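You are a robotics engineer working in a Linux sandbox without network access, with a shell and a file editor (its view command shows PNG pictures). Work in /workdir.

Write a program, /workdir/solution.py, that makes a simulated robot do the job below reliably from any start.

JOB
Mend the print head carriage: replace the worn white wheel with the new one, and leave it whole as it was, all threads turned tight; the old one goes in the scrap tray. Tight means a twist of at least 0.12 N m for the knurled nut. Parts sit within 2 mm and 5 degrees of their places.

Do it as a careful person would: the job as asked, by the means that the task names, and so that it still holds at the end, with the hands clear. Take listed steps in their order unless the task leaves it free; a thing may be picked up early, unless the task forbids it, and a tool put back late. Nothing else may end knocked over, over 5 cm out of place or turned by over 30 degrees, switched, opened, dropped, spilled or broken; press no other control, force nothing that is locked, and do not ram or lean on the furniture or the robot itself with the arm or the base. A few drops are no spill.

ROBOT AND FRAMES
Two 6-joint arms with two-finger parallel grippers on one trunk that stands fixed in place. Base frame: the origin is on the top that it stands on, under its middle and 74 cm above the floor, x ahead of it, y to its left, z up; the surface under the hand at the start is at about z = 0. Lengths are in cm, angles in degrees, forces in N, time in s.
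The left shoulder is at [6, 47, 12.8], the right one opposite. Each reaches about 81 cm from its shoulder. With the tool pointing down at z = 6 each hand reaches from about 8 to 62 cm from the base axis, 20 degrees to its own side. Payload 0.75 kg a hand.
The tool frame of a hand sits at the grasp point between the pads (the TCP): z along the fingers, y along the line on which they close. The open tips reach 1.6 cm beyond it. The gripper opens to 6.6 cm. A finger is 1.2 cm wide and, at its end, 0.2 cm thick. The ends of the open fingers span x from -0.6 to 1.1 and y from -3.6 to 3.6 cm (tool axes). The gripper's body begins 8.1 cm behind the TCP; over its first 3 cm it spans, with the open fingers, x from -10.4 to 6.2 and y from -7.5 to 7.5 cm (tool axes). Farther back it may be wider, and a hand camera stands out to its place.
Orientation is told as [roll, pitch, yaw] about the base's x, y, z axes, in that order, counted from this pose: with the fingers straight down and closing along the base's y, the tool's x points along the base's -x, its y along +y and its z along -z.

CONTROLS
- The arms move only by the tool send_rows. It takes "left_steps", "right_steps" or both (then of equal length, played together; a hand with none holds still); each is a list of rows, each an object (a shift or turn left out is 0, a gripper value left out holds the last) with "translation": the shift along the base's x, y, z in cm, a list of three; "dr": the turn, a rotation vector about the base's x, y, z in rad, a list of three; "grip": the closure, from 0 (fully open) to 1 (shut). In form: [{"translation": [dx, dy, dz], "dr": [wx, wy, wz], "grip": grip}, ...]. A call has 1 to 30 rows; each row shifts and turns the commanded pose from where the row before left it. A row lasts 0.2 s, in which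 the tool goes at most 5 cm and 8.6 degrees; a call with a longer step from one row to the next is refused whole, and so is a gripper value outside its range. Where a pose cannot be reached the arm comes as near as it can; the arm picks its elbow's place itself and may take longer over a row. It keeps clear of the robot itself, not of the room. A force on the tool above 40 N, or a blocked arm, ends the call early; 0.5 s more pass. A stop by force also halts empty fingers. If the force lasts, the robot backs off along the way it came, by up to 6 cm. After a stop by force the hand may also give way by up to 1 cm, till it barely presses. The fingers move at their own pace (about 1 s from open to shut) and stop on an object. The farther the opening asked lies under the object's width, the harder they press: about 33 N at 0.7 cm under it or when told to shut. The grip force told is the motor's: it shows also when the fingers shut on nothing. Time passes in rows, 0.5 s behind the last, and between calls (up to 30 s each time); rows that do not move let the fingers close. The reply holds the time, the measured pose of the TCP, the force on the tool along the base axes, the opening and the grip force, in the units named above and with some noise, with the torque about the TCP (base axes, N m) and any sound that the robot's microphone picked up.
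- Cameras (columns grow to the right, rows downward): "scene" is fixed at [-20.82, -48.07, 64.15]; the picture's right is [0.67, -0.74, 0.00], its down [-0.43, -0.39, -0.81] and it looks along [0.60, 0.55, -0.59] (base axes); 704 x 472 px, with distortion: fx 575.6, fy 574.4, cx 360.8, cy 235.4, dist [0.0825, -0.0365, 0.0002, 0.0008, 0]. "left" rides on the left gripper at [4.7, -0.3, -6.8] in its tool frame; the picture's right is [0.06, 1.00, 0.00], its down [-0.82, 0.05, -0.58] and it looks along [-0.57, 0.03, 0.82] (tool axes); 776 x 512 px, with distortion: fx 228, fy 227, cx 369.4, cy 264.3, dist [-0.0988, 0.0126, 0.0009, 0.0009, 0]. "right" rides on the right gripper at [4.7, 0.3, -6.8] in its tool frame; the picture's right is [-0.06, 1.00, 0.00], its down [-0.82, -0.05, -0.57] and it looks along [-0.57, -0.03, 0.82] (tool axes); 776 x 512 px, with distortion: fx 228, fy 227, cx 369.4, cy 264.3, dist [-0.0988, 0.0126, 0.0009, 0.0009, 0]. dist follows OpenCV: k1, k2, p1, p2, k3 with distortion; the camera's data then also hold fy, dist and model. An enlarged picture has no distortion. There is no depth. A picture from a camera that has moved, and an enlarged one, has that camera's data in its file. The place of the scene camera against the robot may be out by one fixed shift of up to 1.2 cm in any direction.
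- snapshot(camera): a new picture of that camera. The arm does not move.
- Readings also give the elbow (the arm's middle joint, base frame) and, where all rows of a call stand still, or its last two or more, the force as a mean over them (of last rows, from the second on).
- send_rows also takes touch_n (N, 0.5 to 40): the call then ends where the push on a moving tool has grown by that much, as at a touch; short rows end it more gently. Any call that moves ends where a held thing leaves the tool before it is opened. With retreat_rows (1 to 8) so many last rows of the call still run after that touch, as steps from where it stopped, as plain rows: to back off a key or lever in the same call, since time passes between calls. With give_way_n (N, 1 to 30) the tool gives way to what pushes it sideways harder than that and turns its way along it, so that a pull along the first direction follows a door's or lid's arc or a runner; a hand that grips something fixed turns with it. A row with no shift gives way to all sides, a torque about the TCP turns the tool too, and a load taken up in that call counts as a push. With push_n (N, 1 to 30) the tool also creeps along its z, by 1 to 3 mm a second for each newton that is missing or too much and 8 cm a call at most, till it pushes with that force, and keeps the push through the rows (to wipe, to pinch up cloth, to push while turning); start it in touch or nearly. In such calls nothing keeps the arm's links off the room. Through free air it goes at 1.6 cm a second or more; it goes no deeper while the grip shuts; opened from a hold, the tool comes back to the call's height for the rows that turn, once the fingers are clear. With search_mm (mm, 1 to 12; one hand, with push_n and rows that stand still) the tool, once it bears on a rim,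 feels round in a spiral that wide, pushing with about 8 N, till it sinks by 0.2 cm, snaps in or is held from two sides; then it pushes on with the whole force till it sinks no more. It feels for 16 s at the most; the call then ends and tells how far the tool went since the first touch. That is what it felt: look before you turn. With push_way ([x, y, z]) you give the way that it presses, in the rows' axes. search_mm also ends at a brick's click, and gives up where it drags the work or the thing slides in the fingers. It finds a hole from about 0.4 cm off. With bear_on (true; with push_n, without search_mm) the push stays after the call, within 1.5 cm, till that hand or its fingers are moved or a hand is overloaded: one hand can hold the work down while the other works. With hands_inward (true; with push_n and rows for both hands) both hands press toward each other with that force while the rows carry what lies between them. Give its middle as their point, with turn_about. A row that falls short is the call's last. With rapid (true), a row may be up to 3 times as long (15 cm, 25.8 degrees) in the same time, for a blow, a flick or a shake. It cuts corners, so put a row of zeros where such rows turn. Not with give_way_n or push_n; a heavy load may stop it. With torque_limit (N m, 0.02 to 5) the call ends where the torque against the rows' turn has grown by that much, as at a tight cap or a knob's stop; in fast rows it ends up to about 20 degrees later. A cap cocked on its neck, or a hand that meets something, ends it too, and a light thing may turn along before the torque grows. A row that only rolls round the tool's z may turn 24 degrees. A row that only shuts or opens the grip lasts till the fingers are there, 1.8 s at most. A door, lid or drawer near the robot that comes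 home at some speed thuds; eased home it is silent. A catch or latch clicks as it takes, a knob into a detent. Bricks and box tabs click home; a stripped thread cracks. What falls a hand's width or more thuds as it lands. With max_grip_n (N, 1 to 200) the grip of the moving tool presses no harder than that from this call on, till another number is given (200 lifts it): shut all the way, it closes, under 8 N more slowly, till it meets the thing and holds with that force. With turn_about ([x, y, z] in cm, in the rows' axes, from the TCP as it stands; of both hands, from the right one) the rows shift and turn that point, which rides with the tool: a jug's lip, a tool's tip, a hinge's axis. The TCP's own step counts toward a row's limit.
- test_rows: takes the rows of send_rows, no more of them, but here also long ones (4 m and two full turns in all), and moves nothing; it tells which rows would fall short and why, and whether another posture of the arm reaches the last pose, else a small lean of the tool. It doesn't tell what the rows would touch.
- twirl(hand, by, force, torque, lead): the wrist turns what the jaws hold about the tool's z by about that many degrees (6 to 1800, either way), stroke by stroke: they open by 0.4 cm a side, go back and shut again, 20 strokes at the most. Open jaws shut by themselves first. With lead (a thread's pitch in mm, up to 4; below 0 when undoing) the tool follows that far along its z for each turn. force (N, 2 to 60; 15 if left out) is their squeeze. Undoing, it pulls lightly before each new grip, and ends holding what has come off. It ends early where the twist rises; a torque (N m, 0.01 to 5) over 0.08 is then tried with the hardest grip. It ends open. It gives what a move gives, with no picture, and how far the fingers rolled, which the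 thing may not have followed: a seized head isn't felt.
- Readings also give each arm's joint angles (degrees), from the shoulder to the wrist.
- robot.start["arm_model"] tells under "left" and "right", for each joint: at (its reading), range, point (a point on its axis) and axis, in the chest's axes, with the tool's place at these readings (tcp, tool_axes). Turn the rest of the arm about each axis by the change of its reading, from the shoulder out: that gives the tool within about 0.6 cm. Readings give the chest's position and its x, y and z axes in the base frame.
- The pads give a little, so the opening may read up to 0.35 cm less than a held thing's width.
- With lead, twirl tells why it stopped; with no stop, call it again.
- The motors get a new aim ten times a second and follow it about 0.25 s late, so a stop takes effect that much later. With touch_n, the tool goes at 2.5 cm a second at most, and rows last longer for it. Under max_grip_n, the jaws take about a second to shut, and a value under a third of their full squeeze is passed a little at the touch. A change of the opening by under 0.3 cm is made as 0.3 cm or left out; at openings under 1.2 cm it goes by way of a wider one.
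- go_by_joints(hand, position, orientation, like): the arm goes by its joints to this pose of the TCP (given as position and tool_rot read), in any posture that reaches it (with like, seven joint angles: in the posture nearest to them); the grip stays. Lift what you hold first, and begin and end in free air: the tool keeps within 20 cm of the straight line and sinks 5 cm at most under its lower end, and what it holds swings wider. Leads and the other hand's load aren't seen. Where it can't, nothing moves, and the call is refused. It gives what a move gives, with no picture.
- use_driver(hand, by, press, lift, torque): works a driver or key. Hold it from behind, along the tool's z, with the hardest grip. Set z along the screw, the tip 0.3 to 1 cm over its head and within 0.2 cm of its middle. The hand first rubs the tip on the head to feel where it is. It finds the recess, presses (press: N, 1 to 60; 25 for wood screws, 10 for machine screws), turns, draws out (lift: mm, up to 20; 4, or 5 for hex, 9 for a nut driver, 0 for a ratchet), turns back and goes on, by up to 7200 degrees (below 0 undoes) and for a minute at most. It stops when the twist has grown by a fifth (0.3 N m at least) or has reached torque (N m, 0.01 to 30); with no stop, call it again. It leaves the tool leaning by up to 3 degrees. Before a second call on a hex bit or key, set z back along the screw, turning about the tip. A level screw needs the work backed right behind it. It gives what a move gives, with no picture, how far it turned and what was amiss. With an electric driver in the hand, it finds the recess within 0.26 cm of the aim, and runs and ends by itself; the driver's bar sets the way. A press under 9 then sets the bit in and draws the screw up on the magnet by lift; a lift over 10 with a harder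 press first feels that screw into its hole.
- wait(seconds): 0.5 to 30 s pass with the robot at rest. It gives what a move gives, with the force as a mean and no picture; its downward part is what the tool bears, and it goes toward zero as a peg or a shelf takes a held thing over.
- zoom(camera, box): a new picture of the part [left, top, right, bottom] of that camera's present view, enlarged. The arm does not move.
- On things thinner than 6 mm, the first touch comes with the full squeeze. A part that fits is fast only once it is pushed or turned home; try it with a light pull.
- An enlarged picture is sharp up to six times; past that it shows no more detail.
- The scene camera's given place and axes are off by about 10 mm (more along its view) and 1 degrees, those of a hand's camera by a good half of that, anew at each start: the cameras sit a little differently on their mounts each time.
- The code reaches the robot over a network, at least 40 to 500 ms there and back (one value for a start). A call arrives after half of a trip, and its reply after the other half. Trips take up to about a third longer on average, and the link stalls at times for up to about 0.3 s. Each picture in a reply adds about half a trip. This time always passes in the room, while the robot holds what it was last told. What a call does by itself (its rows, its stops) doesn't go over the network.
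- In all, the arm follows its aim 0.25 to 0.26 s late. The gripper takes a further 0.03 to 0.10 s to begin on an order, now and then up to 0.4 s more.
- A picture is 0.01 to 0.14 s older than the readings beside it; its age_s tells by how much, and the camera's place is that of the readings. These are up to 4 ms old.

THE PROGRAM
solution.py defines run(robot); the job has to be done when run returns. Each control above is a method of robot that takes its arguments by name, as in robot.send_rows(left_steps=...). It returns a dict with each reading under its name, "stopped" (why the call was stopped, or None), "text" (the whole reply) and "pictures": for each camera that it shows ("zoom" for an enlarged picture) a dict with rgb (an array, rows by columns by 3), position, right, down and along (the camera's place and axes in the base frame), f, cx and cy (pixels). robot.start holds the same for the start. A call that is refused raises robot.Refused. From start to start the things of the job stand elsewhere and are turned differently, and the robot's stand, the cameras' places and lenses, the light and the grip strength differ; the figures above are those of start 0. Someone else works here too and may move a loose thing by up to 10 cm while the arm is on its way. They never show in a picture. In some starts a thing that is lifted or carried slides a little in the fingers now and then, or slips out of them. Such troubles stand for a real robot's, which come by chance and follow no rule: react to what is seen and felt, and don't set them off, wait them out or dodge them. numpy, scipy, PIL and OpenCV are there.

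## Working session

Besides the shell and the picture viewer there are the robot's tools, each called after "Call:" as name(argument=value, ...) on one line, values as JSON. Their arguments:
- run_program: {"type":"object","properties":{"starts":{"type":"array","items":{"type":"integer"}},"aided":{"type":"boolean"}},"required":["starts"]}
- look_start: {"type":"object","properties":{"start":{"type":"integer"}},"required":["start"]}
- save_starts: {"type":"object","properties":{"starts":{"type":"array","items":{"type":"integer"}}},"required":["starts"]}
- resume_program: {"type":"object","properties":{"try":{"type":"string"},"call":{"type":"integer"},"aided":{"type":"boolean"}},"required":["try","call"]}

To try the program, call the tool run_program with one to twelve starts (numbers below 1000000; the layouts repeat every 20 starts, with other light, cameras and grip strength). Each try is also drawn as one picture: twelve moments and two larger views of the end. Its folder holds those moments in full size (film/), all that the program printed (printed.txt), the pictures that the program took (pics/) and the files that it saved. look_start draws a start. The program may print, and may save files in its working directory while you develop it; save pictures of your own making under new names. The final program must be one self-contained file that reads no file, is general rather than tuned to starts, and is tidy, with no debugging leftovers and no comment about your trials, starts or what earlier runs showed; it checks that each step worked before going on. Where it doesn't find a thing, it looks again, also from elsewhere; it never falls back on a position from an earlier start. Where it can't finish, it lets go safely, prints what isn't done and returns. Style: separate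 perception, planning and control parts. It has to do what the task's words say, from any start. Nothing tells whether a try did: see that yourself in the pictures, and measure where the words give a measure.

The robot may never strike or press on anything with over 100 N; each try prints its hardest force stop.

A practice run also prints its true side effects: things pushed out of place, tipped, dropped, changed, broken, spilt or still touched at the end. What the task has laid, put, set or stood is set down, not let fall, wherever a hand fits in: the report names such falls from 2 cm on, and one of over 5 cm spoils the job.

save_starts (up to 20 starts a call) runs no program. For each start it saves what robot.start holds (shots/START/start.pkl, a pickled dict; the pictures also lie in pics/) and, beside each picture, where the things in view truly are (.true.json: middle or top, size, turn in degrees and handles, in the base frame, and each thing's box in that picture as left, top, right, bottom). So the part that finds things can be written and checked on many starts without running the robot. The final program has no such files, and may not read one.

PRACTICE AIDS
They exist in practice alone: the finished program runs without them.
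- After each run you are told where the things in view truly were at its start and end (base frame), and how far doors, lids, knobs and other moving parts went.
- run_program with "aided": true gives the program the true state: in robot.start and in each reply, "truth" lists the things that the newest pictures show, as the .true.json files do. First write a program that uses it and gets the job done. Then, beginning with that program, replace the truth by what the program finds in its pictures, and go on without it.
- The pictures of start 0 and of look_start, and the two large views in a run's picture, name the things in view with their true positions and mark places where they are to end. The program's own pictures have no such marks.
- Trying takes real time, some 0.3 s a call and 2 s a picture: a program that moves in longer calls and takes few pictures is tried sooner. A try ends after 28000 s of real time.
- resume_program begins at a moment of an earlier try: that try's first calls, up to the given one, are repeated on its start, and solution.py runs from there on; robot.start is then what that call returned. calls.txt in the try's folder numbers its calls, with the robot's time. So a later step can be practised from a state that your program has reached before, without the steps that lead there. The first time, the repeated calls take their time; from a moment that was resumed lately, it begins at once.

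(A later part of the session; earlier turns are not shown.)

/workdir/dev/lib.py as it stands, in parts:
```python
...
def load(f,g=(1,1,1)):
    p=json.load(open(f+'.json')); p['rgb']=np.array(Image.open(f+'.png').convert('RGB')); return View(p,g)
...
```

```bash
cd /workdir && cut -c1-230 runs/014_start5/notes.txt | head -150
```

```text
5 5s fingers left 0.99
8 6s assembly left 0.86 488 [22.74 -1.15  0.59] 0.09 2.88
17 16s fingers right 0.91
20 18s assembly right 0.93 455 [22.84  0.19  0.35] -1.68 3.62
24 22s map [23.97  0.18  0.  ] 0.09 tray [25.51 12.26] wheel [32.2  -8.82] [[32.5, -8.8], [32.3, -8.8], [32.4, -9.0], [32.6, -9.0], [32.2, -8.8], [37.7, -46.0]]
24 22s === find the new wheel
26 24s scan [32.2  -8.82] tray None
27 24s examine the new wheel 1.00 162 [32.25 -8.63  0.43]
27 24s === take off nut 1
30 29s inspect 1.00 0.97 inn [ 3.2 -1.3 -3.8  0.3  0.5 -0.2] car [-0.3 -0.1  0.1 -0.  -0.1  0. ] up 0.05
30 29s seated nut 1 0.98 59 [-0.01 -0.   -0.01] 0.07
42 44s stroke -330 False 1.98 [-0.3 -0.7  0.1  0.7  0.1 -0.3] -0.05 <d nut [21.0, 0.0, 9.1] y-120.0 t0> 
48 56s stroke -331 False 1.98 [-0.2 -0.2 -0.7  0.4 -0.8 -0.6] -0.11 <d nut [21.0, 0.0, 9.2] y-147.0 t0> 
55 68s stroke -330 False 1.98 [-0.2 -0.2 -1.3 -0.2 -0.5 -0.2] -0.11 <d nut [21.0, 0.1, 9.3] y-175.0 t0> 
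62 80s stroke -331 False 1.94 [ 0.2 -0.   0.8 -0.6 -0.9 -0.1] -0.09 <d nut [21.0, 0.1, 9.4] y160.0 t1> 
64 81s inspect 1.00 0.96 inn [ 1.  -0.4  0.1  0.2  0.5 -0.1] car [ 0.2  0.4  0.2 -0.1 -0.1 -0.1] up 0.07
64 81s seated nut 1 0.88 53 [-0.01  0.01  0.31] 0.10
68 92s stroke -331 False 1.94 [-0.6  0.6  1.4 -0.5 -1.  -0.5] -0.10 <d nut [21.0, 0.1, 9.5] y132.0 t1> 
73 102s stroke -331 False 1.94 [-0.4  0.7 -1.  -0.5 -0.9 -0.1] -0.10 <d nut [21.0, 0.1, 9.5] y103.0 t1> 
77 113s stroke -331 False 1.94 [ 0.   0.6 -0.5 -0.7 -1.   0. ] -0.09 <d nut [21.0, 0.0, 9.6] y74.0 t1> 
79 114s inspect 1.00 0.94 inn [ 0.5 -0.1 -0.1  0.1  0.3 -0.1] car [ 0.1  0.4  0.2 -0.  -0.1  0. ] up 0.05
79 114s seated nut 1 0.87 54 [ 0.01 -0.01  0.52] 0.09
89 122s inspect 1.00 0.96 inn [ 0.3 -0.   0.4  0.2  0.2  0.1] car [ 0.5 -0.5  0.8 -1.1 -0.3 -0.2] up 0.14
91 123s inspect 0.99 0.95 inn [ 0.3 -0.2 -0.2 -0.   0.2 -0. ] car [ 0.3  0.4  0.1 -0.  -0.1 -0.1] up 0.05
93 125s inspect 1.00 0.95 inn [ 0.2 -0.1  0.1  0.   0.2  0. ] car [ 0.3  0.4  0.  -0.1 -0.1 -0.1] up 0.04
93 125s === set aside nut 1
95 127s scan [ 22. -14.] tray None
96 127s held nut 1 0.79 161 [ 0.1 -0.   0.3  0.1  3.2 -0. ] [ 0.3  -0.    2.08] 3.97
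96 127s lay nut 1 right [ 21.85 -14.01   2.1 ] -179.92 3.97 room 2.98 spare 22.18
100 135s down [-1.3  0.4  0.1  0.4 -0.1  0. ] <d nut [22.0, -14.2, 0.7] y15.0 t3>
104 138s examine nut 1 0.93 116 [ 21.88 -13.99   0.02]
104 138s === take off nut 2
108 150s inspect 0.99 0.93 inn [ 0.3  0.5  0.2 -0.1  0.1  0. ] car [ 0.1  0.3 -0.  -0.1  0.  -0.1] up 0.00
108 150s seated nut 2 0.83 50 [-0.    0.01  0.04] 0.05
117 162s stroke -331 False 1.94 [ 0.5  0.2  0.8  0.3 -0.2 -0.2] -0.13 <d nut [27.0, -2.6, 9.1] y-119.0 t0> 
122 173s stroke -331 False 1.94 [ 0.5  0.4 -0.8  0.  -0.4 -0.3] -0.12 <d nut [27.0, -2.6, 9.2] y-147.0 t0> 
126 183s stroke -331 False 1.94 [-0.3 -0.4 -1.5 -0.2 -0.2  0. ] -0.13 <d nut [27.0, -2.6, 9.3] y-175.0 t0> 
130 192s stroke -332 False 1.94 [-0.5  0.2 -0.7  0.1  0.   0. ] -0.09 <d nut [27.0, -2.6, 9.3] y157.0 t0> 
132 194s inspect 1.00 0.88 inn [ 0.5 -0.2  0.   0.   0.3  0.1] car [-0.3 -0.1 -0.1 -0.   0.1  0.2] up -0.02
132 194s seated nut 2 0.91 59 [ 0.   -0.    0.33] 0.02
139 206s stroke -330 False 1.94 [-0.3  0.3 -0.4  0.1  0.1 -0.2] -0.10 <d nut [27.0, -2.6, 9.4] y127.0 t0> 
143 216s stroke -331 False 1.94 [ 0.2  0.4 -0.8  0.1  0.   0. ] -0.08 <d nut [27.0, -2.6, 9.5] y98.0 t0> 
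147 226s stroke -331 False 1.94 [ 0.4  0.3 -0.9  0.2 -0.1 -0. ] -0.10 <d nut [27.0, -2.7, 9.5] y70.0 t0> 
149 227s inspect 0.97 0.80 inn [0.9 0.1 0.1 0.1 0.3 0. ] car [ 0.  -0.3  0.1  0.   0.1 -0.3] up 0.05
149 227s seated nut 2 0.92 59 [ 0.02 -0.01  0.5 ] 0.20
158 235s inspect 0.99 0.88 inn [ 0.1 -0.  -0.  -0.   0.2  0. ] car [ 0.  -0.2 -0.1 -0.1  0.  -0.3] up -0.03
160 236s inspect 0.99 0.86 inn [0.1 0.1 0.1 0.  0.2 0. ] car [ 0.1 -0.2 -0.1 -0.1  0.  -0.3] up -0.04
162 237s inspect 0.99 0.88 inn [ 0.2 -0.1 -0.2  0.   0.1  0. ] car [ 0.  -0.1 -0.1 -0.1  0.1 -0.3] up -0.02
164 238s inspect 0.98 0.89 inn [ 0.4 -0.  -0.2  0.1  0.1  0. ] car [-0.1 -0.2 -0.1 -0.1  0.  -0.3] up -0.02
164 238s === set aside nut 2
166 241s scan [ 16. -12.] tray None
167 241s held nut 2 0.77 156 [ 0.2 -0.1  0.1  0.2  2.2  0. ] [ 0.22 -0.01  2.07] 2.77
167 241s lay nut 2 right [ 15.88 -11.95   2.08] 165.08 2.77 room 1.60 spare 22.89
170 248s down [-0.7 -0.1  0.6  0.2  0.  -0.1] <d nut [16.0, -12.4, 0.7] y3.0 t1>
174 251s examine nut 2 0.86 110 [ 15.97 -12.04   0.12]
174 251s === take off nut 3
179 267s inspect 0.98 0.89 inn [ 1.8  1.  -3.2  0.1  0.5  0.2] car [ 0.1 -0.2 -0.1 -0.1  0.1 -0.3] up 0.02
179 267s seated nut 3 0.94 62 [ 0.   -0.01  0.01] 0.10
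187 279s stroke -331 False 1.94 [ 0.2 -0.4  0.  -0.5 -0.4 -0.2] -0.15 <d nut [27.0, 2.6, 9.1] y-125.0 t0> 
195 293s TROUBLE take off nut 3 the hand does not come to rest round nut 3
197 295s === take off nut 3
200 298s inspect 0.55 0.03 inn [-0.2  1.4 -0.  -0.3  0.1  0. ] car [ 0.7 -0.4 -0.   0.   0.   0.1] up 0.04
200 298s seated nut 3 0.10 6 [-0.   -0.    0.06] 0.04
200 298s TROUBLE take off nut 3 nut 3 is not seen on the carriage
202 300s === find nut 3
203 307s TROUBLE find nut 3 row 1 steps farther than a row can; nothing moved
204 309s === find nut 3
206 310s inspect 0.66 0.05 inn [-0.6 -0.3  0.  -0.2 -0.1 -0. ] car [-0.5 -0.2  0.  -0.   0.  -0.4] up -0.11
206 310s seated nut 3 0.00 0 [0.   0.   0.47] 0.00
209 314s scan [27.03  2.74] tray None
211 318s scan [36.03  2.74] tray None
212 318s examine nut 3 0.34 26 [50.13  7.23  0.03]
212 318s examine failed nut 3 [array([50.57,  7.56,  0.  ])]
214 321s scan [50.57  7.59] tray None
215 321s examine nut 3 0.23 27 [51.35  6.7  -0.07]
215 321s examine failed nut 3 [array([51.46,  6.66,  0.  ])]
216 321s examine failed nut 3 []
219 331s scan [ 46.63 -10.12] tray None
220 331s examine nut 3 0.09 11 [48.31 -8.92  0.  ]
220 331s examine failed nut 3 [array([48.68, -8.86,  0.  ])]
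221 331s examine nut 3 0.20 25 [53.17 -2.97  0.04]
221 331s examine failed nut 3 [array([53.22, -2.39,  0.  ])]
224 343s scan [54.22  0.3 ] tray None
225 343s examine nut 3 0.16 17 [57.16  1.82 -0.04]
225 343s examine failed nut 3 [array([57.16,  2.14,  0.  ])]
227 347s scan [27.03 11.74] tray [25.24 12.56]
229 350s scan [18.03  2.74] tray None
231 353s scan [27.03 -6.26] tray None
232 353s examine failed nut 3 []
234 356s scan [28.91  7.97] tray None
235 356s examine failed nut 3 []
237 359s scan [34. 10.] tray None
239 361s scan [16. 10.] tray None
240 361s examine nut 3 0.40 23 [31.01  4.33  0.01]
240 361s examine failed nut 3 [array([31.25,  4.26,  0.  ])]
242 364s scan [31.29  4.26] tray None
243 364s examine failed nut 3 []
247 372s scan [ 34. -10.] tray None
249 375s scan [ 16. -10.] tray None
252 381s scan [34. 30.] tray None
254 383s scan [16. 30.] tray None
257 388s scan [ 34. -30.] tray None
258 388s examine nut 3 0.13 11 [ 28.97 -36.98   0.01]
258 388s examine failed nut 3 [array([ 29.02, -36.9 ,   0.  ])]
260 390s scan [ 29.03 -36.89] tray None
261 390s examine nut 3 0.08 8 [ 29.18 -36.81   0.06]
261 390s examine failed nut 3 [array([ 28.98, -36.87,   0.  ])]
263 393s scan [ 16. -30.] tray None
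264 393s examine nut 3 0.25 18 [ 28.83 -36.63   0.04]
264 393s examine failed nut 3 [array([ 28.9 , -36.78,   0.  ])]
266 396s scan [ 28.87 -36.76] tray None
267 396s examine nut 3 0.08 9 [ 28.96 -36.94   0.08]
267 396s examine failed nut 3 [array([ 29. , -36.9,   0. ])]
267 396s TROUBLE find nut 3 nut 3 is nowhere to be seen
268 398s === find nut 3
271 404s inspect 0.62 0.07 inn [-0.  -0.4  0.1 -0.  -0.  -0. ] car [-0.4  0.1  1.2 -0.6  0.7 -0.3] up 0.16
271 404s seated nut 3 0.00 0 [0.   0.   0.47] 0.00
273 406s scan [27.03  2.74] tray None
276 414s scan [36.03  2.74] tray None
278 417s scan [27.03 11.74] tray [25.23 12.48]
280 419s scan [18.03  2.74] tray None
282 422s scan [27.03 -6.26] tray None
284 425s scan [34. 10.] tray None
286 428s scan [16. 10.] tray None
290 440s scan [ 34. -10.] tray None
292 442s scan [ 16. -10.] tray None
295 448s scan [34. 30.] tray None
297 450s scan [16. 30.] tray None
300 455s scan [ 34. -30.] tray None
301 455s examine nut 3 0.16 14 [ 28.92 -36.98  -0.02]
301 455s examine failed nut 3 [array([ 29.02, -36.9 ,   0.  ])]
303 457s scan [ 29.03 -36.89] tray None
304 457s examine nut 3 0.12 12 [ 29.15 -36.77  -0.  ]
304 457s examine failed nut 3 [array([ 29. , -36.9,   0. ])]
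306 460s scan [ 16. -30.] tray None
307 460s examine nut 3 0.30 21 [ 28.83 -36.67   0.04]
307 460s examine failed nut 3 [array([ 28.89, -36.8 ,   0.  ])]
309 463s scan [ 28.85 -36.81] tray None
310 463s examine nut 3 0.11 12 [ 29.09 -36.71   0.04]
310 463s examine failed nut 3 [array([ 28.98, -36.86,   0.  ])]
310 463s TROUBLE find nut 3 nut 3 is nowhere to be seen
311 465s === find nut 3
314 471s inspect 0.59 0.07 inn [ 0.3 -0.1  0.  -0.1 -0.1 -0. ] car [-0.6  0.2  1.1 -0.6  0.8 -0.2] up 0.15
314 471s seated nut 3 0.00 0 [0.   0.   0.47] 0.00
316 473s scan [27.03  2.74] tray None
319 482s scan [36.03  2.74] tray None
321 484s scan [27.03 11.74] tray [25.29 12.43]
323 487s scan [18.03  2.74] tray None
325 490s scan [27.03 -6.26] tray None
327 492s scan [34. 10.] tray None
```

```bash
cd /workdir && grep -n "take off the brace" runs/014_start1/notes.txt | head -2; cut -c1-200 runs/014_start1/notes.txt | awk '/=== take off the brace/{f=1} f' | head -120
```

```text
89:290 463s === take off the brace
113:349 525s TROUBLE take off the brace the brace does not come off its studs
290 463s === take off the brace
294 473s inspect 1.00 0.90 inn [ 0.7 -0.4 -0.1 -0.4  0.2  0. ] car [ 0.1  0.3  0.1  0.  -0.   0. ] up 0.03
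294 473s seated the brace 0.85 198 [ 0.01  0.   -0.01] 0.15
308 488s inspect 0.99 0.89 inn [ 0.1  0.7  0.1 -0.2  0.4  0. ] car [ 0.2  0.2  0.   0.  -0.1 -0. ] up 0.03
310 490s inspect 0.99 0.87 inn [ 0.5  0.3  0.1 -0.1  0.3 -0. ] car [ 0.3  0.3  0.1  0.  -0.  -0. ] up 0.03
312 492s inspect 0.99 0.87 inn [ 0.3  0.1  0.3 -0.2  0.4 -0. ] car [ 0.3  0.3  0.1 -0.  -0.1 -0. ] up 0.03
314 493s inspect 0.99 0.91 inn [ 0.4  0.1  0.  -0.2  0.2 -0.1] car [ 0.3  0.3  0.1 -0.  -0.  -0.1] up 0.04
316 495s inspect 0.99 0.97 inn [ 0.3  0.3  0.1 -0.1  0.2 -0.1] car [ 0.3  0.3  0.1 -0.  -0.  -0. ] up 0.04
318 497s inspect 0.99 0.94 inn [ 0.6 -0.3 -0.  -0.2  0.  -0. ] car [ 0.2  0.4  0.2 -0.  -0.   0. ] up 0.05
320 499s inspect 1.00 0.99 inn [ 0.   0.4 -0.1  0.   0.3 -0.1] car [ 0.4  0.2  0.1 -0.   0.   0. ] up 0.03
322 500s inspect 0.98 0.99 inn [ 0.2  0.1  0.4 -0.1  0.1  0. ] car [ 0.4  0.3  0.1 -0.   0.  -0.1] up 0.03
324 502s inspect 0.97 0.76 inn [0.2 0.5 0.3 0.  0.2 0. ] car [ 0.3  0.   0.1 -0.  -0.  -0.2] up 0.11
326 504s inspect 0.93 1.00 inn [ 0.3 -0.   0.2 -0.1  0.2 -0. ] car [ 0.3 -0.1  1.3 -0.3  0.1 -0.1] up 0.14
328 505s inspect 0.93 0.99 inn [ 0.2 -0.1  0.1 -0.1  0.1 -0. ] car [ 0.2 -0.   1.2 -0.3  0.1 -0. ] up 0.13
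330 507s inspect 0.95 0.99 inn [ 0.4  0.3  0.1  0.   0.1 -0. ] car [ 0.2 -0.1  1.5 -0.1  0.1 -0. ] up 0.16
332 508s inspect 0.95 0.99 inn [ 0.2  0.   0.1 -0.1  0.  -0. ] car [ 0.1 -0.   1.4 -0.3  0.2 -0. ] up 0.15
334 510s inspect 0.99 0.99 inn [-0.1  0.1  0.  -0.   0.2 -0. ] car [ 0.2 -0.1  1.3 -0.2  0.2 -0.1] up 0.14
336 512s inspect 0.99 0.99 inn [ 0.3 -0.1 -0.  -0.   0.1 -0. ] car [ 0.1 -0.   1.4 -0.3  0.2 -0. ] up 0.15
338 513s inspect 0.99 0.99 inn [ 0.3  0.2 -0.  -0.   0.1 -0. ] car [ 0.1 -0.   1.4 -0.2  0.2 -0. ] up 0.15
340 515s inspect 0.99 0.99 inn [0.3 0.1 0.1 0.  0.1 0.1] car [ 0.2  0.2  0.1 -0.   0.  -0.1] up 0.11
342 517s inspect 0.99 1.00 inn [-0.1  0.2  0.  -0.1  0.1  0. ] car [ 0.1  0.   1.1 -0.2  0.3 -0.1] up 0.12
344 518s inspect 0.99 0.99 inn [ 0.1  0.1  0.1 -0.   0.1  0. ] car [ 0.  -0.   1.4 -0.1  0.3 -0.1] up 0.15
346 520s inspect 0.98 1.00 inn [ 0.3 -0.  -0.1 -0.1  0.   0. ] car [ 0.1  0.4  0.1 -0.   0.  -0. ] up 0.09
346 520s caught 0.09 <brace [24.0, 0.1, 10.2] y-90.0 t0>
349 525s TROUBLE take off the brace the brace does not come off its studs
351 527s === take off the brace
354 530s inspect 1.00 0.90 inn [-0.2  0.2 -0.1 -0.  -0.1 -0. ] car [ 0.1  0.3  0.1  0.1  0.2 -0.1] up 0.03
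354 530s seated the brace 0.85 194 [ 0.01 -0.   -0.01] 0.01
362 540s inspect 0.99 0.93 inn [-0.2 -0.2  0.1 -0.2  0.1 -0.1] car [ 0.2  0.2  0.1 -0.   0.  -0.1] up 0.04
364 541s inspect 0.98 0.93 inn [-0.  -0.  -0.  -0.   0.1 -0.1] car [ 0.2  0.3  0.1 -0.  -0.  -0.2] up 0.04
366 543s inspect 0.99 0.96 inn [ 0.2  0.1  0.2 -0.   0.1 -0.1] car [ 0.1  0.2  0.1 -0.1 -0.  -0.2] up 0.04
368 545s inspect 0.97 0.94 inn [ 0.  -0.  -0.2 -0.   0.1 -0. ] car [ 0.2  0.3  0.1 -0.1 -0.  -0.2] up 0.05
370 546s inspect 0.98 0.97 inn [ 0.2  0.2 -0.  -0.1  0.  -0. ] car [ 0.1  0.2  0.2 -0.  -0.  -0.1] up 0.05
372 548s inspect 0.98 0.99 inn [ 0.1  0.3  0.1 -0.1  0.  -0. ] car [ 0.1  0.2  0.1 -0.   0.  -0.1] up 0.03
374 550s inspect 0.99 0.99 inn [ 0.   0.1  0.  -0.1  0.  -0. ] car [ 0.1  0.3  0.1 -0.  -0.  -0.1] up 0.03
376 551s inspect 0.98 0.97 inn [ 0.1 -0.1 -0.2 -0.1  0.  -0. ] car [ 0.   0.4  0.1 -0.   0.  -0. ] up 0.04
378 553s inspect 0.98 0.99 inn [ 0.  -0.1  0.  -0.1  0.  -0. ] car [ 0.   0.4  0.1 -0.   0.  -0. ] up 0.03
380 555s inspect 0.99 1.00 inn [ 0.2  0.1 -0.1  0.   0.   0. ] car [-0.   0.3  0.1 -0.  -0.  -0.1] up 0.04
382 556s inspect 1.00 1.00 inn [-0.1  0.   0.2 -0.   0.   0. ] car [-0.   0.3  0.1 -0.  -0.  -0. ] up 0.04
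384 558s inspect 0.99 0.99 inn [ 0.1  0.3  0.3 -0.   0.   0.1] car [-0.1  0.3  0.1 -0.  -0.  -0.1] up 0.03
386 560s inspect 0.98 0.98 inn [ 0.1 -0.2  0.1 -0.  -0.   0.1] car [-0.1  0.5  0.1 -0.  -0.  -0.1] up 0.06
388 561s inspect 0.94 1.00 inn [-0.   0.3  0.2  0.   0.   0. ] car [-0.1  0.3  0.1 -0.   0.  -0. ] up 0.04
390 563s inspect 0.94 0.98 inn [-0.1  0.  -0.  -0.   0.   0. ] car [-0.1  0.4  0.1 -0.  -0.  -0. ] up 0.06
392 565s inspect 0.94 0.99 inn [ 0.1  0.1 -0.1  0.  -0.   0. ] car [-0.2  0.4  0.1 -0.  -0.  -0. ] up 0.06
394 566s inspect 0.94 1.00 inn [ 0.  -0.2 -0.2  0.   0.   0. ] car [-0.2  0.5  0.1 -0.  -0.  -0. ] up 0.07
396 568s inspect 0.99 0.99 inn [ 0.1  0.1 -0.1  0.   0.  -0. ] car [-0.2  0.4  0.1 -0.  -0.   0. ] up 0.07
398 570s inspect 0.99 1.00 inn [-0.   0.   0.4  0.   0.  -0. ] car [-0.1  0.4  0.1 -0.   0.  -0. ] up 0.05
400 571s inspect 0.99 0.98 inn [-0.   0.1 -0.  -0.   0.1 -0. ] car [-0.1  0.3  0.1 -0.   0.   0. ] up 0.06
400 571s caught 0.06 <brace [23.9, 0.1, 10.1] y-90.0 t0>
403 575s TROUBLE take off the brace the brace does not come off its studs
405 578s === take off the brace
408 581s inspect 1.00 0.88 inn [-0.   0.3 -0.2 -0.2 -0.1  0. ] car [-0.2  0.3  0.1  0.   0.1 -0.4] up 0.03
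408 581s seated the brace 0.85 200 [ 0. -0. -0.] 0.10
420 595s inspect 0.99 0.92 inn [-0.3 -0.2  0.2 -0.1  0.1 -0.1] car [-0.3  0.2  0.1 -0.   0.   0.1] up 0.04
422 596s inspect 0.98 0.95 inn [ 0.1  0.2 -0.2 -0.   0.1 -0.1] car [-0.3  0.2  0.1 -0.  -0.   0. ] up 0.05
424 598s inspect 0.99 0.97 inn [ 0.2 -0.   0.1 -0.   0.1 -0. ] car [-0.4  0.4  0.1 -0.1 -0.  -0. ] up 0.04
426 600s inspect 0.99 0.98 inn [ 0.1 -0.   0.2 -0.1  0.1 -0. ] car [-0.4  0.4  0.1 -0.  -0.   0. ] up 0.04
428 601s inspect 0.99 0.99 inn [ 0.1  0.2 -0.   0.   0.1 -0. ] car [-0.4  0.3  0.1 -0.1 -0.  -0. ] up 0.04
430 603s inspect 0.99 0.99 inn [ 0.1 -0.2 -0.1 -0.1 -0.  -0. ] car [-0.4  0.4  0.1 -0.   0.   0. ] up 0.05
432 605s inspect 0.98 0.99 inn [ 0.3  0.3  0.1  0.   0.1 -0. ] car [-0.5  0.3  0.1 -0.   0.   0. ] up 0.03
434 606s inspect 0.98 1.00 inn [-0.2  0.1 -0.  -0.  -0.   0. ] car [-0.4  0.4  0.1 -0.  -0.   0. ] up 0.05
436 608s inspect 0.96 1.00 inn [ 0.   0.2  0.2 -0.  -0.   0. ] car [-0.4  0.3  0.1 -0.  -0.  -0. ] up 0.05
438 610s inspect 0.94 0.99 inn [ 0.2 -0.   0.3 -0.1 -0.  -0. ] car [-0.5  0.4  0.1 -0.  -0.   0. ] up 0.04
440 612s inspect 0.95 1.00 inn [ 0.   0.3 -0.2  0.   0.   0.1] car [-0.4  0.3  0.1 -0.  -0.  -0.1] up 0.05
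442 613s inspect 0.98 1.00 inn [ 0.  -0.   0.2 -0.1  0.   0.1] car [-0.4  0.4  0.1 -0.  -0.  -0. ] up 0.05
444 615s inspect 0.99 0.98 inn [-0.3 -0.1  0.1 -0.   0.1  0. ] car [-0.3  0.4  0.1 -0.  -0.  -0. ] up 0.06
446 617s inspect 1.00 0.99 inn [ 0.4  0.  -0.3 -0.  -0.   0. ] car [-0.5  0.4  0.1 -0.  -0.  -0. ] up 0.08
448 618s inspect 0.99 0.98 inn [ 0.1  0.1  0.2 -0.   0.   0. ] car [-0.4  0.4  0.1 -0.  -0.  -0. ] up 0.05
450 620s inspect 0.98 0.99 inn [ 0.2 -0.2 -0.2  0.   0.   0. ] car [-0.5  0.4  0.1 -0.  -0.   0. ] up 0.08
452 622s inspect 0.99 1.00 inn [ 0.2 -0.1  0.3  0.1  0.1  0. ] car [-0.4  0.4  0.1 -0.   0.   0. ] up 0.06
452 622s === set aside the brace
454 626s scan [21. 23.] tray None
455 626s held the brace 0.68 263 [ 0.4  0.  -0.2 -0.3  0.1 -0.4] [-0.35  0.    2.23] 0.51
455 626s lay the brace left [21.33 22.99  2.24] 177.46 0.51 room 2.93 spare 30.96
458 633s down [ 0.1 -0.4  1.  -0.3 -0.3 -0.3] <brace [20.6, 22.8, 0.9] y-91.0 t0>
462 636s examine the brace 0.77 200 [20.97 22.88  0.12]
462 636s === pick out the match of the new wheel
466 648s inspect 1.00 0.89 inn [-0.6 -0.3  0.3 -0.2 -0.4  0. ] car [-1.5  0.3  1.  -0.1  0.6 -0.2] up 0.13
466 648s lights [0.93 0.27 0.27]
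466 648s === take off the worn wheel
469 652s inspect 0.99 0.76 inn [-1.  -0.2 -0.6 -0.  -0.4 -0.1] car [-0.5  0.3  0.2  0.   0.   0.1] up 0.12
469 652s seated the worn wheel 0.98 59 [-0.    0.03 -0.01] 0.30
477 661s inspect 1.00 0.69 inn [-1.2  0.1  0.1 -0.1 -0.2 -0.1] car [-0.3  0.4  0.  -0.   0.1  0.2] up 0.04
479 663s inspect 1.00 0.82 inn [-0.3  0.1  0.  -0.1 -0.1 -0. ] car [-0.4  0.5  0.  -0.   0.1  0.2] up 0.04
481 665s inspect 0.99 0.82 inn [-0.1 -0.1 -0.2 -0.1 -0.1 -0.1] car [-0.4  0.5  0.  -0.   0.1  0.3] up 0.06
483 666s inspect 0.99 0.84 inn [-0.  -0.  -0.1 -0.1 -0.2 -0. ] car [-0.4  0.5  0.  -0.   0.1  0.3] up 0.05
485 668s inspect 0.99 0.83 inn [-0.2  0.2 -0.1 -0.1 -0.1 -0. ] car [-0.4  0.4  0.  -0.   0.1  0.2] up 0.05
487 670s inspect 1.00 0.80 inn [-0.1  0.1  0.4 -0.  -0.1  0. ] car [-0.5  0.5  0.  -0.   0.1  0.2] up 0.04
489 671s inspect 1.00 0.82 inn [-0.2 -0.1 -0.1 -0.1 -0.1  0. ] car [-0.5  0.5  0.  -0.   0.1  0.2] up 0.06
491 673s inspect 1.00 0.81 inn [ 0.1 -0.  -0.1 -0.  -0.1  0. ] car [-0.5  0.4  0.  -0.   0.1  0.2] up 0.06
493 675s inspect 1.00 0.84 inn [-0.   0.  -0.  -0.1 -0.1  0. ] car [-0.5  0.4  0.  -0.   0.1  0.2] up 0.06
495 676s inspect 1.00 0.83 inn [ 0.2  0.2  0.1 -0.1 -0.1 -0. ] car [-0.6  0.4  0.  -0.   0.1  0.2] up 0.06
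497 678s inspect 1.00 0.83 inn [-0.3 -0.2  0.1  0.  -0.1 -0. ] car [-0.5  0.5  0.  -0.   0.1  0.3] up 0.06
499 680s inspect 1.00 0.84 inn [ 0.1  0.3 -0.1  0.  -0.1 -0. ] car [-0.5  0.4  0.  -0.   0.1  0.2] up 0.06
501 681s inspect 1.00 0.86 inn [-0.1 -0.   0.2 -0.  -0.1 -0. ] car [-0.5  0.5  0.  -0.   0.1  0.2] up 0.06
503 683s inspect 1.00 0.83 inn [-0.   0.  -0.2  0.  -0.1 -0. ] car [-0.5  0.5  0.   0.   0.1  0.3] up 0.07
505 685s inspect 1.00 0.85 inn [-0.2  0.2  0.3 -0.1 -0.  -0. ] car [-0.5  0.4  0.  -0.   0.1  0.2] up 0.05
507 686s inspect 1.00 0.85 inn [-0.1 -0.1 -0.2 -0.  -0.   0. ] car [-0.5  0.5  0.1 -0.   0.1  0.2] up 0.07
509 688s inspect 1.00 0.83 inn [-0.  0.  0. -0. -0.  0.] car [-0.5  0.5  0.1 -0.   0.1  0.2] up 0.07
511 690s inspect 1.00 0.84 inn [ 0.1  0.2  0.   0.  -0.   0. ] car [-0.6  0.5  0.1 -0.   0.1  0.3] up 0.07
513 691s inspect 1.00 0.84 inn [0.4 0.2 0.1 0.  0.  0. ] car [-0.6  0.5  0.1 -0.   0.1  0.2] up 0.06
515 693s inspect 1.00 0.88 inn [-0.3  0.  -0.1 -0.1 -0.1  0. ] car [-0.5  0.5  0.  -0.   0.1  0.2] up 0.07
515 693s caught 0.07 <wheel [21.0, 0.1, 7.8] y-87.0 t1>
518 697s TROUBLE take off the worn wheel the worn wheel does not come off its studs
519 699s === take off the worn wheel
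522 702s inspect 0.99 0.86 inn [-0.2 -0.5 -0.2  0.2 -0.2  0. ] car [-0.5  0.3  0.2  0.   0.   0. ] up 0.10
522 702s seated the worn wheel 1.00 60 [ 0.   -0.01  0.04] 0.10
528 710s inspect 1.00 0.84 inn [-0.5 -0.2  0.3 -0.   0.  -0. ] car [-0.3  0.3  0.  -0.   0.1 -0.1] up 0.05
530 711s inspect 1.00 0.85 inn [-0.1 -0.1 -0.  -0.  -0.  -0. ] car [-0.3  0.3  0.   0.   0.1 -0. ] up 0.05
532 713s inspect 1.00 0.83 inn [ 0.2 -0.  -0.4 -0.  -0.  -0. ] car [-0.3  0.3  0.1 -0.   0.1 -0.1] up 0.06
534 715s inspect 1.00 0.84 inn [ 0.   0.1 -0.1  0.  -0.  -0. ] car [-0.3  0.3  0.  -0.   0.1 -0.1] up 0.05
536 716s inspect 1.00 0.86 inn [-0.1  0.1  0.2 -0.   0.1  0.1] car [-0.3  0.2  0.  -0.   0.1 -0.1] up 0.04
538 718s inspect 1.00 0.84 inn [ 0.1  0.1  0.1 -0.1 -0.  -0. ] car [-0.3  0.3  0.  -0.   0.1 -0. ] up 0.05
540 720s inspect 1.00 0.83 inn [-0.1 -0.1 -0.2 -0.  -0.  -0. ] car [-0.3  0.4  0.1 -0.   0.1 -0. ] up 0.06
542 721s inspect 1.00 0.87 inn [-0. -0. -0.  0. -0. -0.] car [-0.3  0.3  0.   0.   0.1 -0. ] up 0.06
544 723s inspect 1.00 0.82 inn [-0.   0.1  0.1  0.  -0.  -0. ] car [-0.3  0.2  0.   0.   0.1 -0. ] up 0.05
546 724s inspect 1.00 0.84 inn [ 0.  -0.2  0.1  0.  -0.  -0. ] car [-0.4  0.4  0.  -0.   0.1  0. ] up 0.06
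548 726s inspect 1.00 0.84 inn [-0.   0.1  0.2 -0.   0.   0.1] car [-0.4  0.3  0.   0.   0.1 -0. ] up 0.05
550 728s inspect 1.00 0.85 inn [0.  0.1 0.1 0.  0.  0.1] car [-0.4  0.3  0.  -0.   0.1  0. ] up 0.06
552 729s inspect 1.00 0.82 inn [-0.  -0.1 -0.2  0.   0.   0. ] car [-0.3  0.3  0.1  0.   0.   0. ] up 0.06
```

```bash
cd /workdir && cat > dev/calls.py <<'E'
import sys,pickle,numpy as np
np.set_printoptions(precision=2,suppress=True,linewidth=220)
st,calls=pickle.load(open(sys.argv[1]+'/log.pkl','rb')); a,b=int(sys.argv[2]),int(sys.argv[3])
for n,name,k,r in calls:
    if not a<=n<=b or name!='send_rows': continue
    side='left' if 'left_steps' in k else 'right'; rows=k[side+'_steps']
    t=np.sum([x.get('translation',[0,0,0]) for x in rows],0); d=np.degrees(np.sum([x.get('dr',[0,0,0]) for x in rows],0))
    tr=''
    if len(sys.argv)>4:
        T=r.get('truth') or []; T=T if isinstance(T,list) else sum(T.values(),[])
        tr=[(x['centre'],x['tilt']) for x in T if sys.argv[4] in x['name']]
    print(n,'%.0f'%r['time'],side[0],len(rows),t,d.round(1),rows[-1].get('grip',''),'->',r[side+'_position'],r[side+'_tool_rot'],np.array(r[side+'_joint angles'])[[0,1,3,4,5,6]],'w',r[side+'_grip_width'],'F',r[side+'_ft_force'],r['stopped'] or '',r.get('sound',''),tr)
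E
python3 dev/calls.py runs/014_start5 176 197 brace
```

```text
176 265 l 30 [  9.29 -30.22 -11.69] [  -4.6   -9.2 -195.9]  -> [25.89, 4.86, 14.9] [2.1, -2.0, 164.5] [  63.5   21.9   74.9    2.8   83.  -132.4] w 6.61 F [-4.6, 9.2, -2.5]   [([24.0, 0.0, 7.4], 0)]
177 266 l 3 [ 0.66 -2.12 -2.23] [ -0.6  -0.6 -13.6]  -> [26.77, 2.42, 13.24] [2.8, -1.0, 150.8] [  63.9   27.4   69.3    2.8   82.5 -145.7] w 6.61 F [0.3, -0.8, 2.2]   [([24.0, 0.0, 7.4], 0)]
178 267 l 1 [0 0 0] [0. 0. 0.] 0.5084848484848485 -> [26.72, 2.44, 12.9] [2.6, -1.1, 150.7] [  63.9   27.6   69.7    2.8   82.1 -145.7] w 3.19 F [1.9, -3.9, 2.1]   [([24.0, 0.0, 7.4], 0)]
180 269 l 1 [0.   0.26 0.15] [0.4 0.6 0.2]  -> [26.53, 2.67, 12.86] [2.4, -1.9, 150.5] [  63.9   27.6   69.7    3.    82.9 -145.9] w 3.19 F [-1.1, 2.2, -0.8]   [([24.0, 0.0, 7.4], 0)]
181 270 l 4 [-0.16 -0.09 -2.32] [-0.5 -0.7  0.1]  -> [26.62, 2.55, 10.91] [2.9, -0.8, 150.7] [  64.    27.6   73.5    2.9   77.9 -145.9] w 3.19 F [0.8, -0.5, 2.0]   [([24.0, 0.0, 7.4], 0)]
182 271 l 1 [ 0.11  0.16 -0.12] [-0.1  0.2  0.4]  -> [26.48, 2.63, 10.67] [2.9, -1.1, 150.8] [  64.    27.6   73.9    3.1   77.7 -145.9] w 3.19 F [1.3, -1.8, 2.4]   [([24.0, 0.0, 7.4], 0)]
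183 272 l 2 [ 0.03 -0.12  0.17] [ -0.9  -1.2 -20.3]  -> [26.49, 2.61, 10.65] [3.1, 0.0, 131.1] [  64.    27.6   73.9    3.1   77.6 -165.6] w 3.19 F [-1.0, 2.9, 0.7]   [([24.0, 0.0, 7.4], 0)]
184 273 l 1 [ 0.26 -0.05 -0.02] [-0.1 -0.7  0.3]  -> [26.67, 2.65, 10.6] [2.7, 0.3, 130.7] [  64.    27.6   74.     2.6   77.4 -165.9] w 3.19 F [-1.0, 1.1, 0.6]   [([24.0, 0.0, 7.4], 0)]
185 274 l 1 [ 0.04 -0.02 -0.04] [-0.1 -0.1  0.3]  -> [26.76, 2.51, 10.55] [2.8, 0.7, 130.9] [  64.    27.7   74.1    2.5   76.8 -165.7] w 3.19 F [1.7, -4.6, 2.3]   [([24.0, 0.0, 7.4], 0)]
186 275 l 1 [0 0 0] [0. 0. 0.] 1.0 -> [26.77, 2.5, 10.54] [2.8, 0.8, 131.0] [  64.    27.7   74.1    2.5   76.7 -165.7] w 1.94 F [1.4, -2.4, 3.3]   [([24.0, 0.0, 7.4], 0)]
187 279 l 16 [ 0.01 -0.02 -0.05] [  5.9  20.6 330.8]  -> [26.75, 2.53, 10.57] [1.7, 2.1, 101.6] [ 64.1  27.5  74.4   2.3  76.5 165.1] w 1.94 F [-1.1, 4.7, 1.4]   [([24.0, 0.0, 7.4], 0)]
188 280 l 1 [0 0 0] [0. 0. 0.] 0.5084848484848485 -> [26.76, 2.46, 10.55] [1.8, 2.3, 102.5] [ 64.1  27.5  74.4   2.3  76.3 166. ] w 3.23 F [2.1, -3.2, 2.1]   [([24.0, 0.0, 7.4], 0)]
189 284 l 16 [-0.1   0.03  0.03] [  -4.2  -21.9 -331.8]  -> [28.71, 2.98, 10.69] [2.3, 2.4, 133.2] [  62.1   27.5   74.2    1.6   75.4 -165.2] w 3.19 F [6.7, -1.7, 1.0]   [([23.7, 0.4, 8.1], 8)]
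190 285 l 5 [-1.21 -0.38 -0.37] [1.5 1.7 1. ]  -> [28.59, 3.02, 10.85] [2.2, 1.3, 134.0] [  62.1   27.9   73.1    1.7   77.1 -164.4] w 3.15 F [6.7, 3.0, 0.6]   [([23.7, 0.5, 8.3], 9)]
191 287 l 4 [-1.17 -0.16 -0.29] [ 0.6  0.9 -0.6]  -> [28.51, 3.08, 10.91] [2.3, 1.0, 134.5] [  62.1   27.9   72.9    1.9   77.5 -163.9] w 3.12 F [12.9, -1.4, 6.3]   [([23.7, 0.4, 8.2], 8)]
192 288 l 4 [-1.06 -0.31 -0.17] [ 0.3  0.6 -0.9]  -> [28.33, 2.95, 11.06] [2.6, 0.7, 135.0] [  62.2   28.1   72.5    2.3   78.  -163.4] w 3.12 F [13.1, 2.6, 5.7]   [([23.6, 0.4, 8.2], 8)]
193 290 l 4 [-0.94 -0.25  0.52] [-0.5 -0.1 -1.2]  -> [27.95, 2.8, 11.53] [2.7, 1.3, 134.5] [  62.7   27.4   72.6    2.3   77.9 -163.4] w 3.08 F [17.8, -4.3, 11.3]   [([23.3, 0.3, 8.5], 12)]
194 291 l 4 [-0.73 -0.14 -1.  ] [ 1.1  0.8 -0.8]  -> [28.1, 2.73, 11.3] [2.4, 1.3, 134.4] [  62.7   27.8   72.4    2.    77.8 -163.3] w 3.04 F [20.0, 1.4, 12.6]   [([23.4, 0.3, 8.3], 10)]
195 293 l 4 [-0.81 -0.1  -0.41] [ 0.5  0.7 -0.8]  -> [28.14, 2.68, 11.23] [2.4, 1.3, 134.4] [  62.7   27.9   72.4    1.9   77.7 -163.3] w 3.0 F [24.6, -4.5, 17.4]   [([23.4, 0.3, 8.3], 9)]
196 294 l 1 [0 0 0] [0. 0. 0.] 0.4545454545454545 -> [28.25, 2.81, 11.21] [2.2, 1.3, 134.4] [  62.6   27.9   72.4    1.7   77.8 -163.3] w 3.38 F [26.0, -8.5, 18.4]   [([23.4, 0.2, 8.2], 9)]
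197 295 l 3 [0.84 0.03 3.55] [-1.9 -1.3  0.7]  -> [26.26, 2.64, 13.39] [2.5, 0.2, 132.4] [  64.5   26.4   70.7    2.4   81.9 -163.4] w 3.5 F [10.8, 3.4, 9.5]   [([22.0, 0.0, 9.2], 30)]
```

```bash
cd /workdir && python3 - <<'E'
import pickle,numpy as np
np.set_printoptions(precision=2,suppress=True,linewidth=220)
st,calls=pickle.load(open('runs/014_start5/log.pkl','rb'))
print(st['arm_model']['left']['range'])
for n,name,k,r in calls:
    if n in(187,188,189):
        T=r.get('truth'); T=T if isinstance(T,list) else sum(T.values(),[])
        print(n,[(x['name'][-6:],x['centre'],x['yaw'],x['tilt']) for x in T if 'centre' in x and abs(x['centre'][1])<20])
        print({a:b for a,b in r.items() if a!='truth' and not a.startswith('right')})
    if n==189:
        for x in k['left_steps']: print(np.array(x['translation']),np.degrees(x['dr']))
E
sed -n 185,192p runs/014_start5/calls.txt | cut -c1-300; ls runs/014_start5/film
```

```text
[[-175.0, 175.0], [-104.0, 70.0], [0.0, 0.0], [2.0, 178.0], [-175.0, 175.0], [-105.0, 126.0], [-175.0, 175.0]]
187 [('wheel', [32.5, -9.0, 0.5], -155.0, 0), ('wheel', [27.0, 2.6, 6.0], -90.0, 0), ('wheel', [27.0, -2.6, 6.0], -89.0, 0), (' brace', [24.0, 0.0, 7.4], -90.0, 0), ('ed nut', [22.0, -14.2, 0.7], 15.0, 0), ('ed nut', [27.0, 2.6, 9.1], -125.0, 0), ('ed nut', [16.0, -12.3, 0.7], 3.0, 0), (' wheel', [21.0, 0.0, 6.0], -90.0, 0), ('t head', [24.0, 0.0, 5.3], -90.0, 0), ('p tray', [25.4, 12.3, 1.1], 172.0, 0), ('eaflet', [52.0, 4.7, 13.3], -81.0, 0)]
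{'stopped': None, 'time': 278.8, 'left_position': [26.75, 2.53, 10.57], 'left_tool_rot': [1.7, 2.1, 101.6], 'left_ft_force': [-1.1, 4.7, 1.4], 'left_moment': [0.17, -0.16, -0.15], 'left_grip_width': 1.94, 'left_grasp_force': 33.0, 'left_joint angles': [64.1, 27.5, 0.0, 74.4, 2.3, 76.5, 165.1], 'left_elbow': [14.4, 29.79, 36.7], "left joints allow a turn about the tool's z of": [340.0, -10.0], 'chest position': [-0.0, 0.01, 12.79], 'chest axes': [[1.0, 0.0, 0.0], [0.0, 1.0, 0.0], [0.0, 0.0, 1.0]]}
188 [('wheel', [32.5, -9.0, 0.5], -155.0, 0), ('wheel', [27.0, 2.6, 6.0], -90.0, 0), ('wheel', [27.0, -2.6, 6.0], -89.0, 0), (' brace', [24.0, 0.0, 7.4], -90.0, 0), ('ed nut', [22.0, -14.2, 0.7], 15.0, 0), ('ed nut', [27.0, 2.6, 9.1], -124.0, 0), ('ed nut', [16.0, -12.3, 0.7], 3.0, 0), (' wheel', [21.0, 0.0, 6.0], -90.0, 0), ('t head', [24.0, 0.0, 5.3], -90.0, 0), ('p tray', [25.4, 12.3, 1.1], 172.0, 0), ('eaflet', [52.0, 4.7, 13.3], -81.0, 0)]
{'stopped': None, 'time': 279.9, 'left_position': [26.76, 2.46, 10.55], 'left_tool_rot': [1.8, 2.3, 102.5], 'left_ft_force': [2.1, -3.2, 2.1], 'left_mean force': [-0.66, 1.79, 1.47], 'left_moment': [0.1, -0.02, -0.08], 'left_grip_width': 3.23, 'left_grasp_force': 0.1, 'left_joint angles': [64.1, 27.5, 0.0, 74.4, 2.3, 76.3, 166.0], 'left_elbow': [14.4, 29.79, 36.7], "left joints allow a turn about the tool's z of": [340.0, -10.0], 'chest position': [-0.0, 0.01, 12.79], 'chest axes': [[1.0, 0.0, 0.0], [0.0, 1.0, 0.0], [0.0, 0.0, 1.0]]}
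189 [('wheel', [32.5, -9.0, 0.5], -155.0, 0), ('wheel', [26.9, 2.8, 6.6], -90.0, 8), ('wheel', [26.9, -2.3, 7.2], -90.0, 8), (' brace', [23.7, 0.4, 8.1], -90.0, 8), ('ed nut', [22.0, -14.2, 0.7], 15.0, 0), ('ed nut', [26.7, 3.2, 9.7], -124.0, 8), ('ed nut', [16.0, -12.3, 0.7], 3.0, 0), (' wheel', [20.9, 0.2, 6.6], -90.0, 8), ('t head', [23.9, 0.1, 6.0], -90.0, 8), ('p tray', [25.4, 12.3, 1.1], 172.0, 0), ('eaflet', [52.0, 4.7, 13.3], -81.0, 0)]
{'stopped': None, 'time': 283.7, 'left_position': [28.71, 2.98, 10.69], 'left_tool_rot': [2.3, 2.4, 133.2], 'left_ft_force': [6.7, -1.7, 1.0], 'left_moment': [-0.23, -0.11, 0.27], 'left_grip_width': 3.19, 'left_grasp_force': 0.1, 'left_joint angles': [62.1, 27.5, 0.0, 74.2, 1.6, 75.4, -165.2], 'left_elbow': [14.91, 30.1, 36.7], "left joints allow a turn about the tool's z of": [0.0, -340.0], 'chest position': [-0.0, 0.01, 12.79], 'chest axes': [[1.0, 0.0, 0.0], [0.0, 1.0, 0.0], [0.0, 0.0, 1.0]]}
[-0.09  0.03  0.03] [ 0.04 -0.17 -0.57]
[ 0.01  0.   -0.  ] [ -0.28  -1.45 -22.08]
[ 0.01 -0.    0.  ] [ -0.28  -1.45 -22.08]
[ 0. -0.  0.] [ -0.28  -1.45 -22.08]
[ 0.   -0.01  0.  ] [ -0.28  -1.45 -22.08]
[ 0.   -0.01  0.  ] [ -0.28  -1.45 -22.08]
[-0.   -0.01  0.  ] [ -0.28  -1.45 -22.08]
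[-0. -0.  0.] [ -0.28  -1.45 -22.08]
[-0.01 -0.    0.  ] [ -0.28  -1.45 -22.08]
[-0.01 -0.    0.  ] [ -0.28  -1.45 -22.08]
[-0.01  0.   -0.  ] [ -0.28  -1.45 -22.08]
[-0.  0. -0.] [ -0.28  -1.45 -22.08]
[-0.    0.01 -0.  ] [ -0.28  -1.45 -22.08]
[-0.    0.01 -0.  ] [ -0.28  -1.45 -22.08]
[ 0.    0.01 -0.  ] [ -0.28  -1.45 -22.08]
[ 0.    0.01 -0.  ] [ -0.28  -1.45 -22.08]
185 274.0 s send_rows
186 275.0 s send_rows
187 278.8 s send_rows
188 279.9 s send_rows
189 283.7 s send_rows
190 285.3 s send_rows
191 286.8 s send_rows
192 288.2 s send_rows
00_0s.png
01_28s.png
02_62s.png
03_86s.png
04_109s.png
05_135s.png
06_192s.png
07_242s.png
08_307s.png
09_383s.png
10_529s.png
11_600s.png
```

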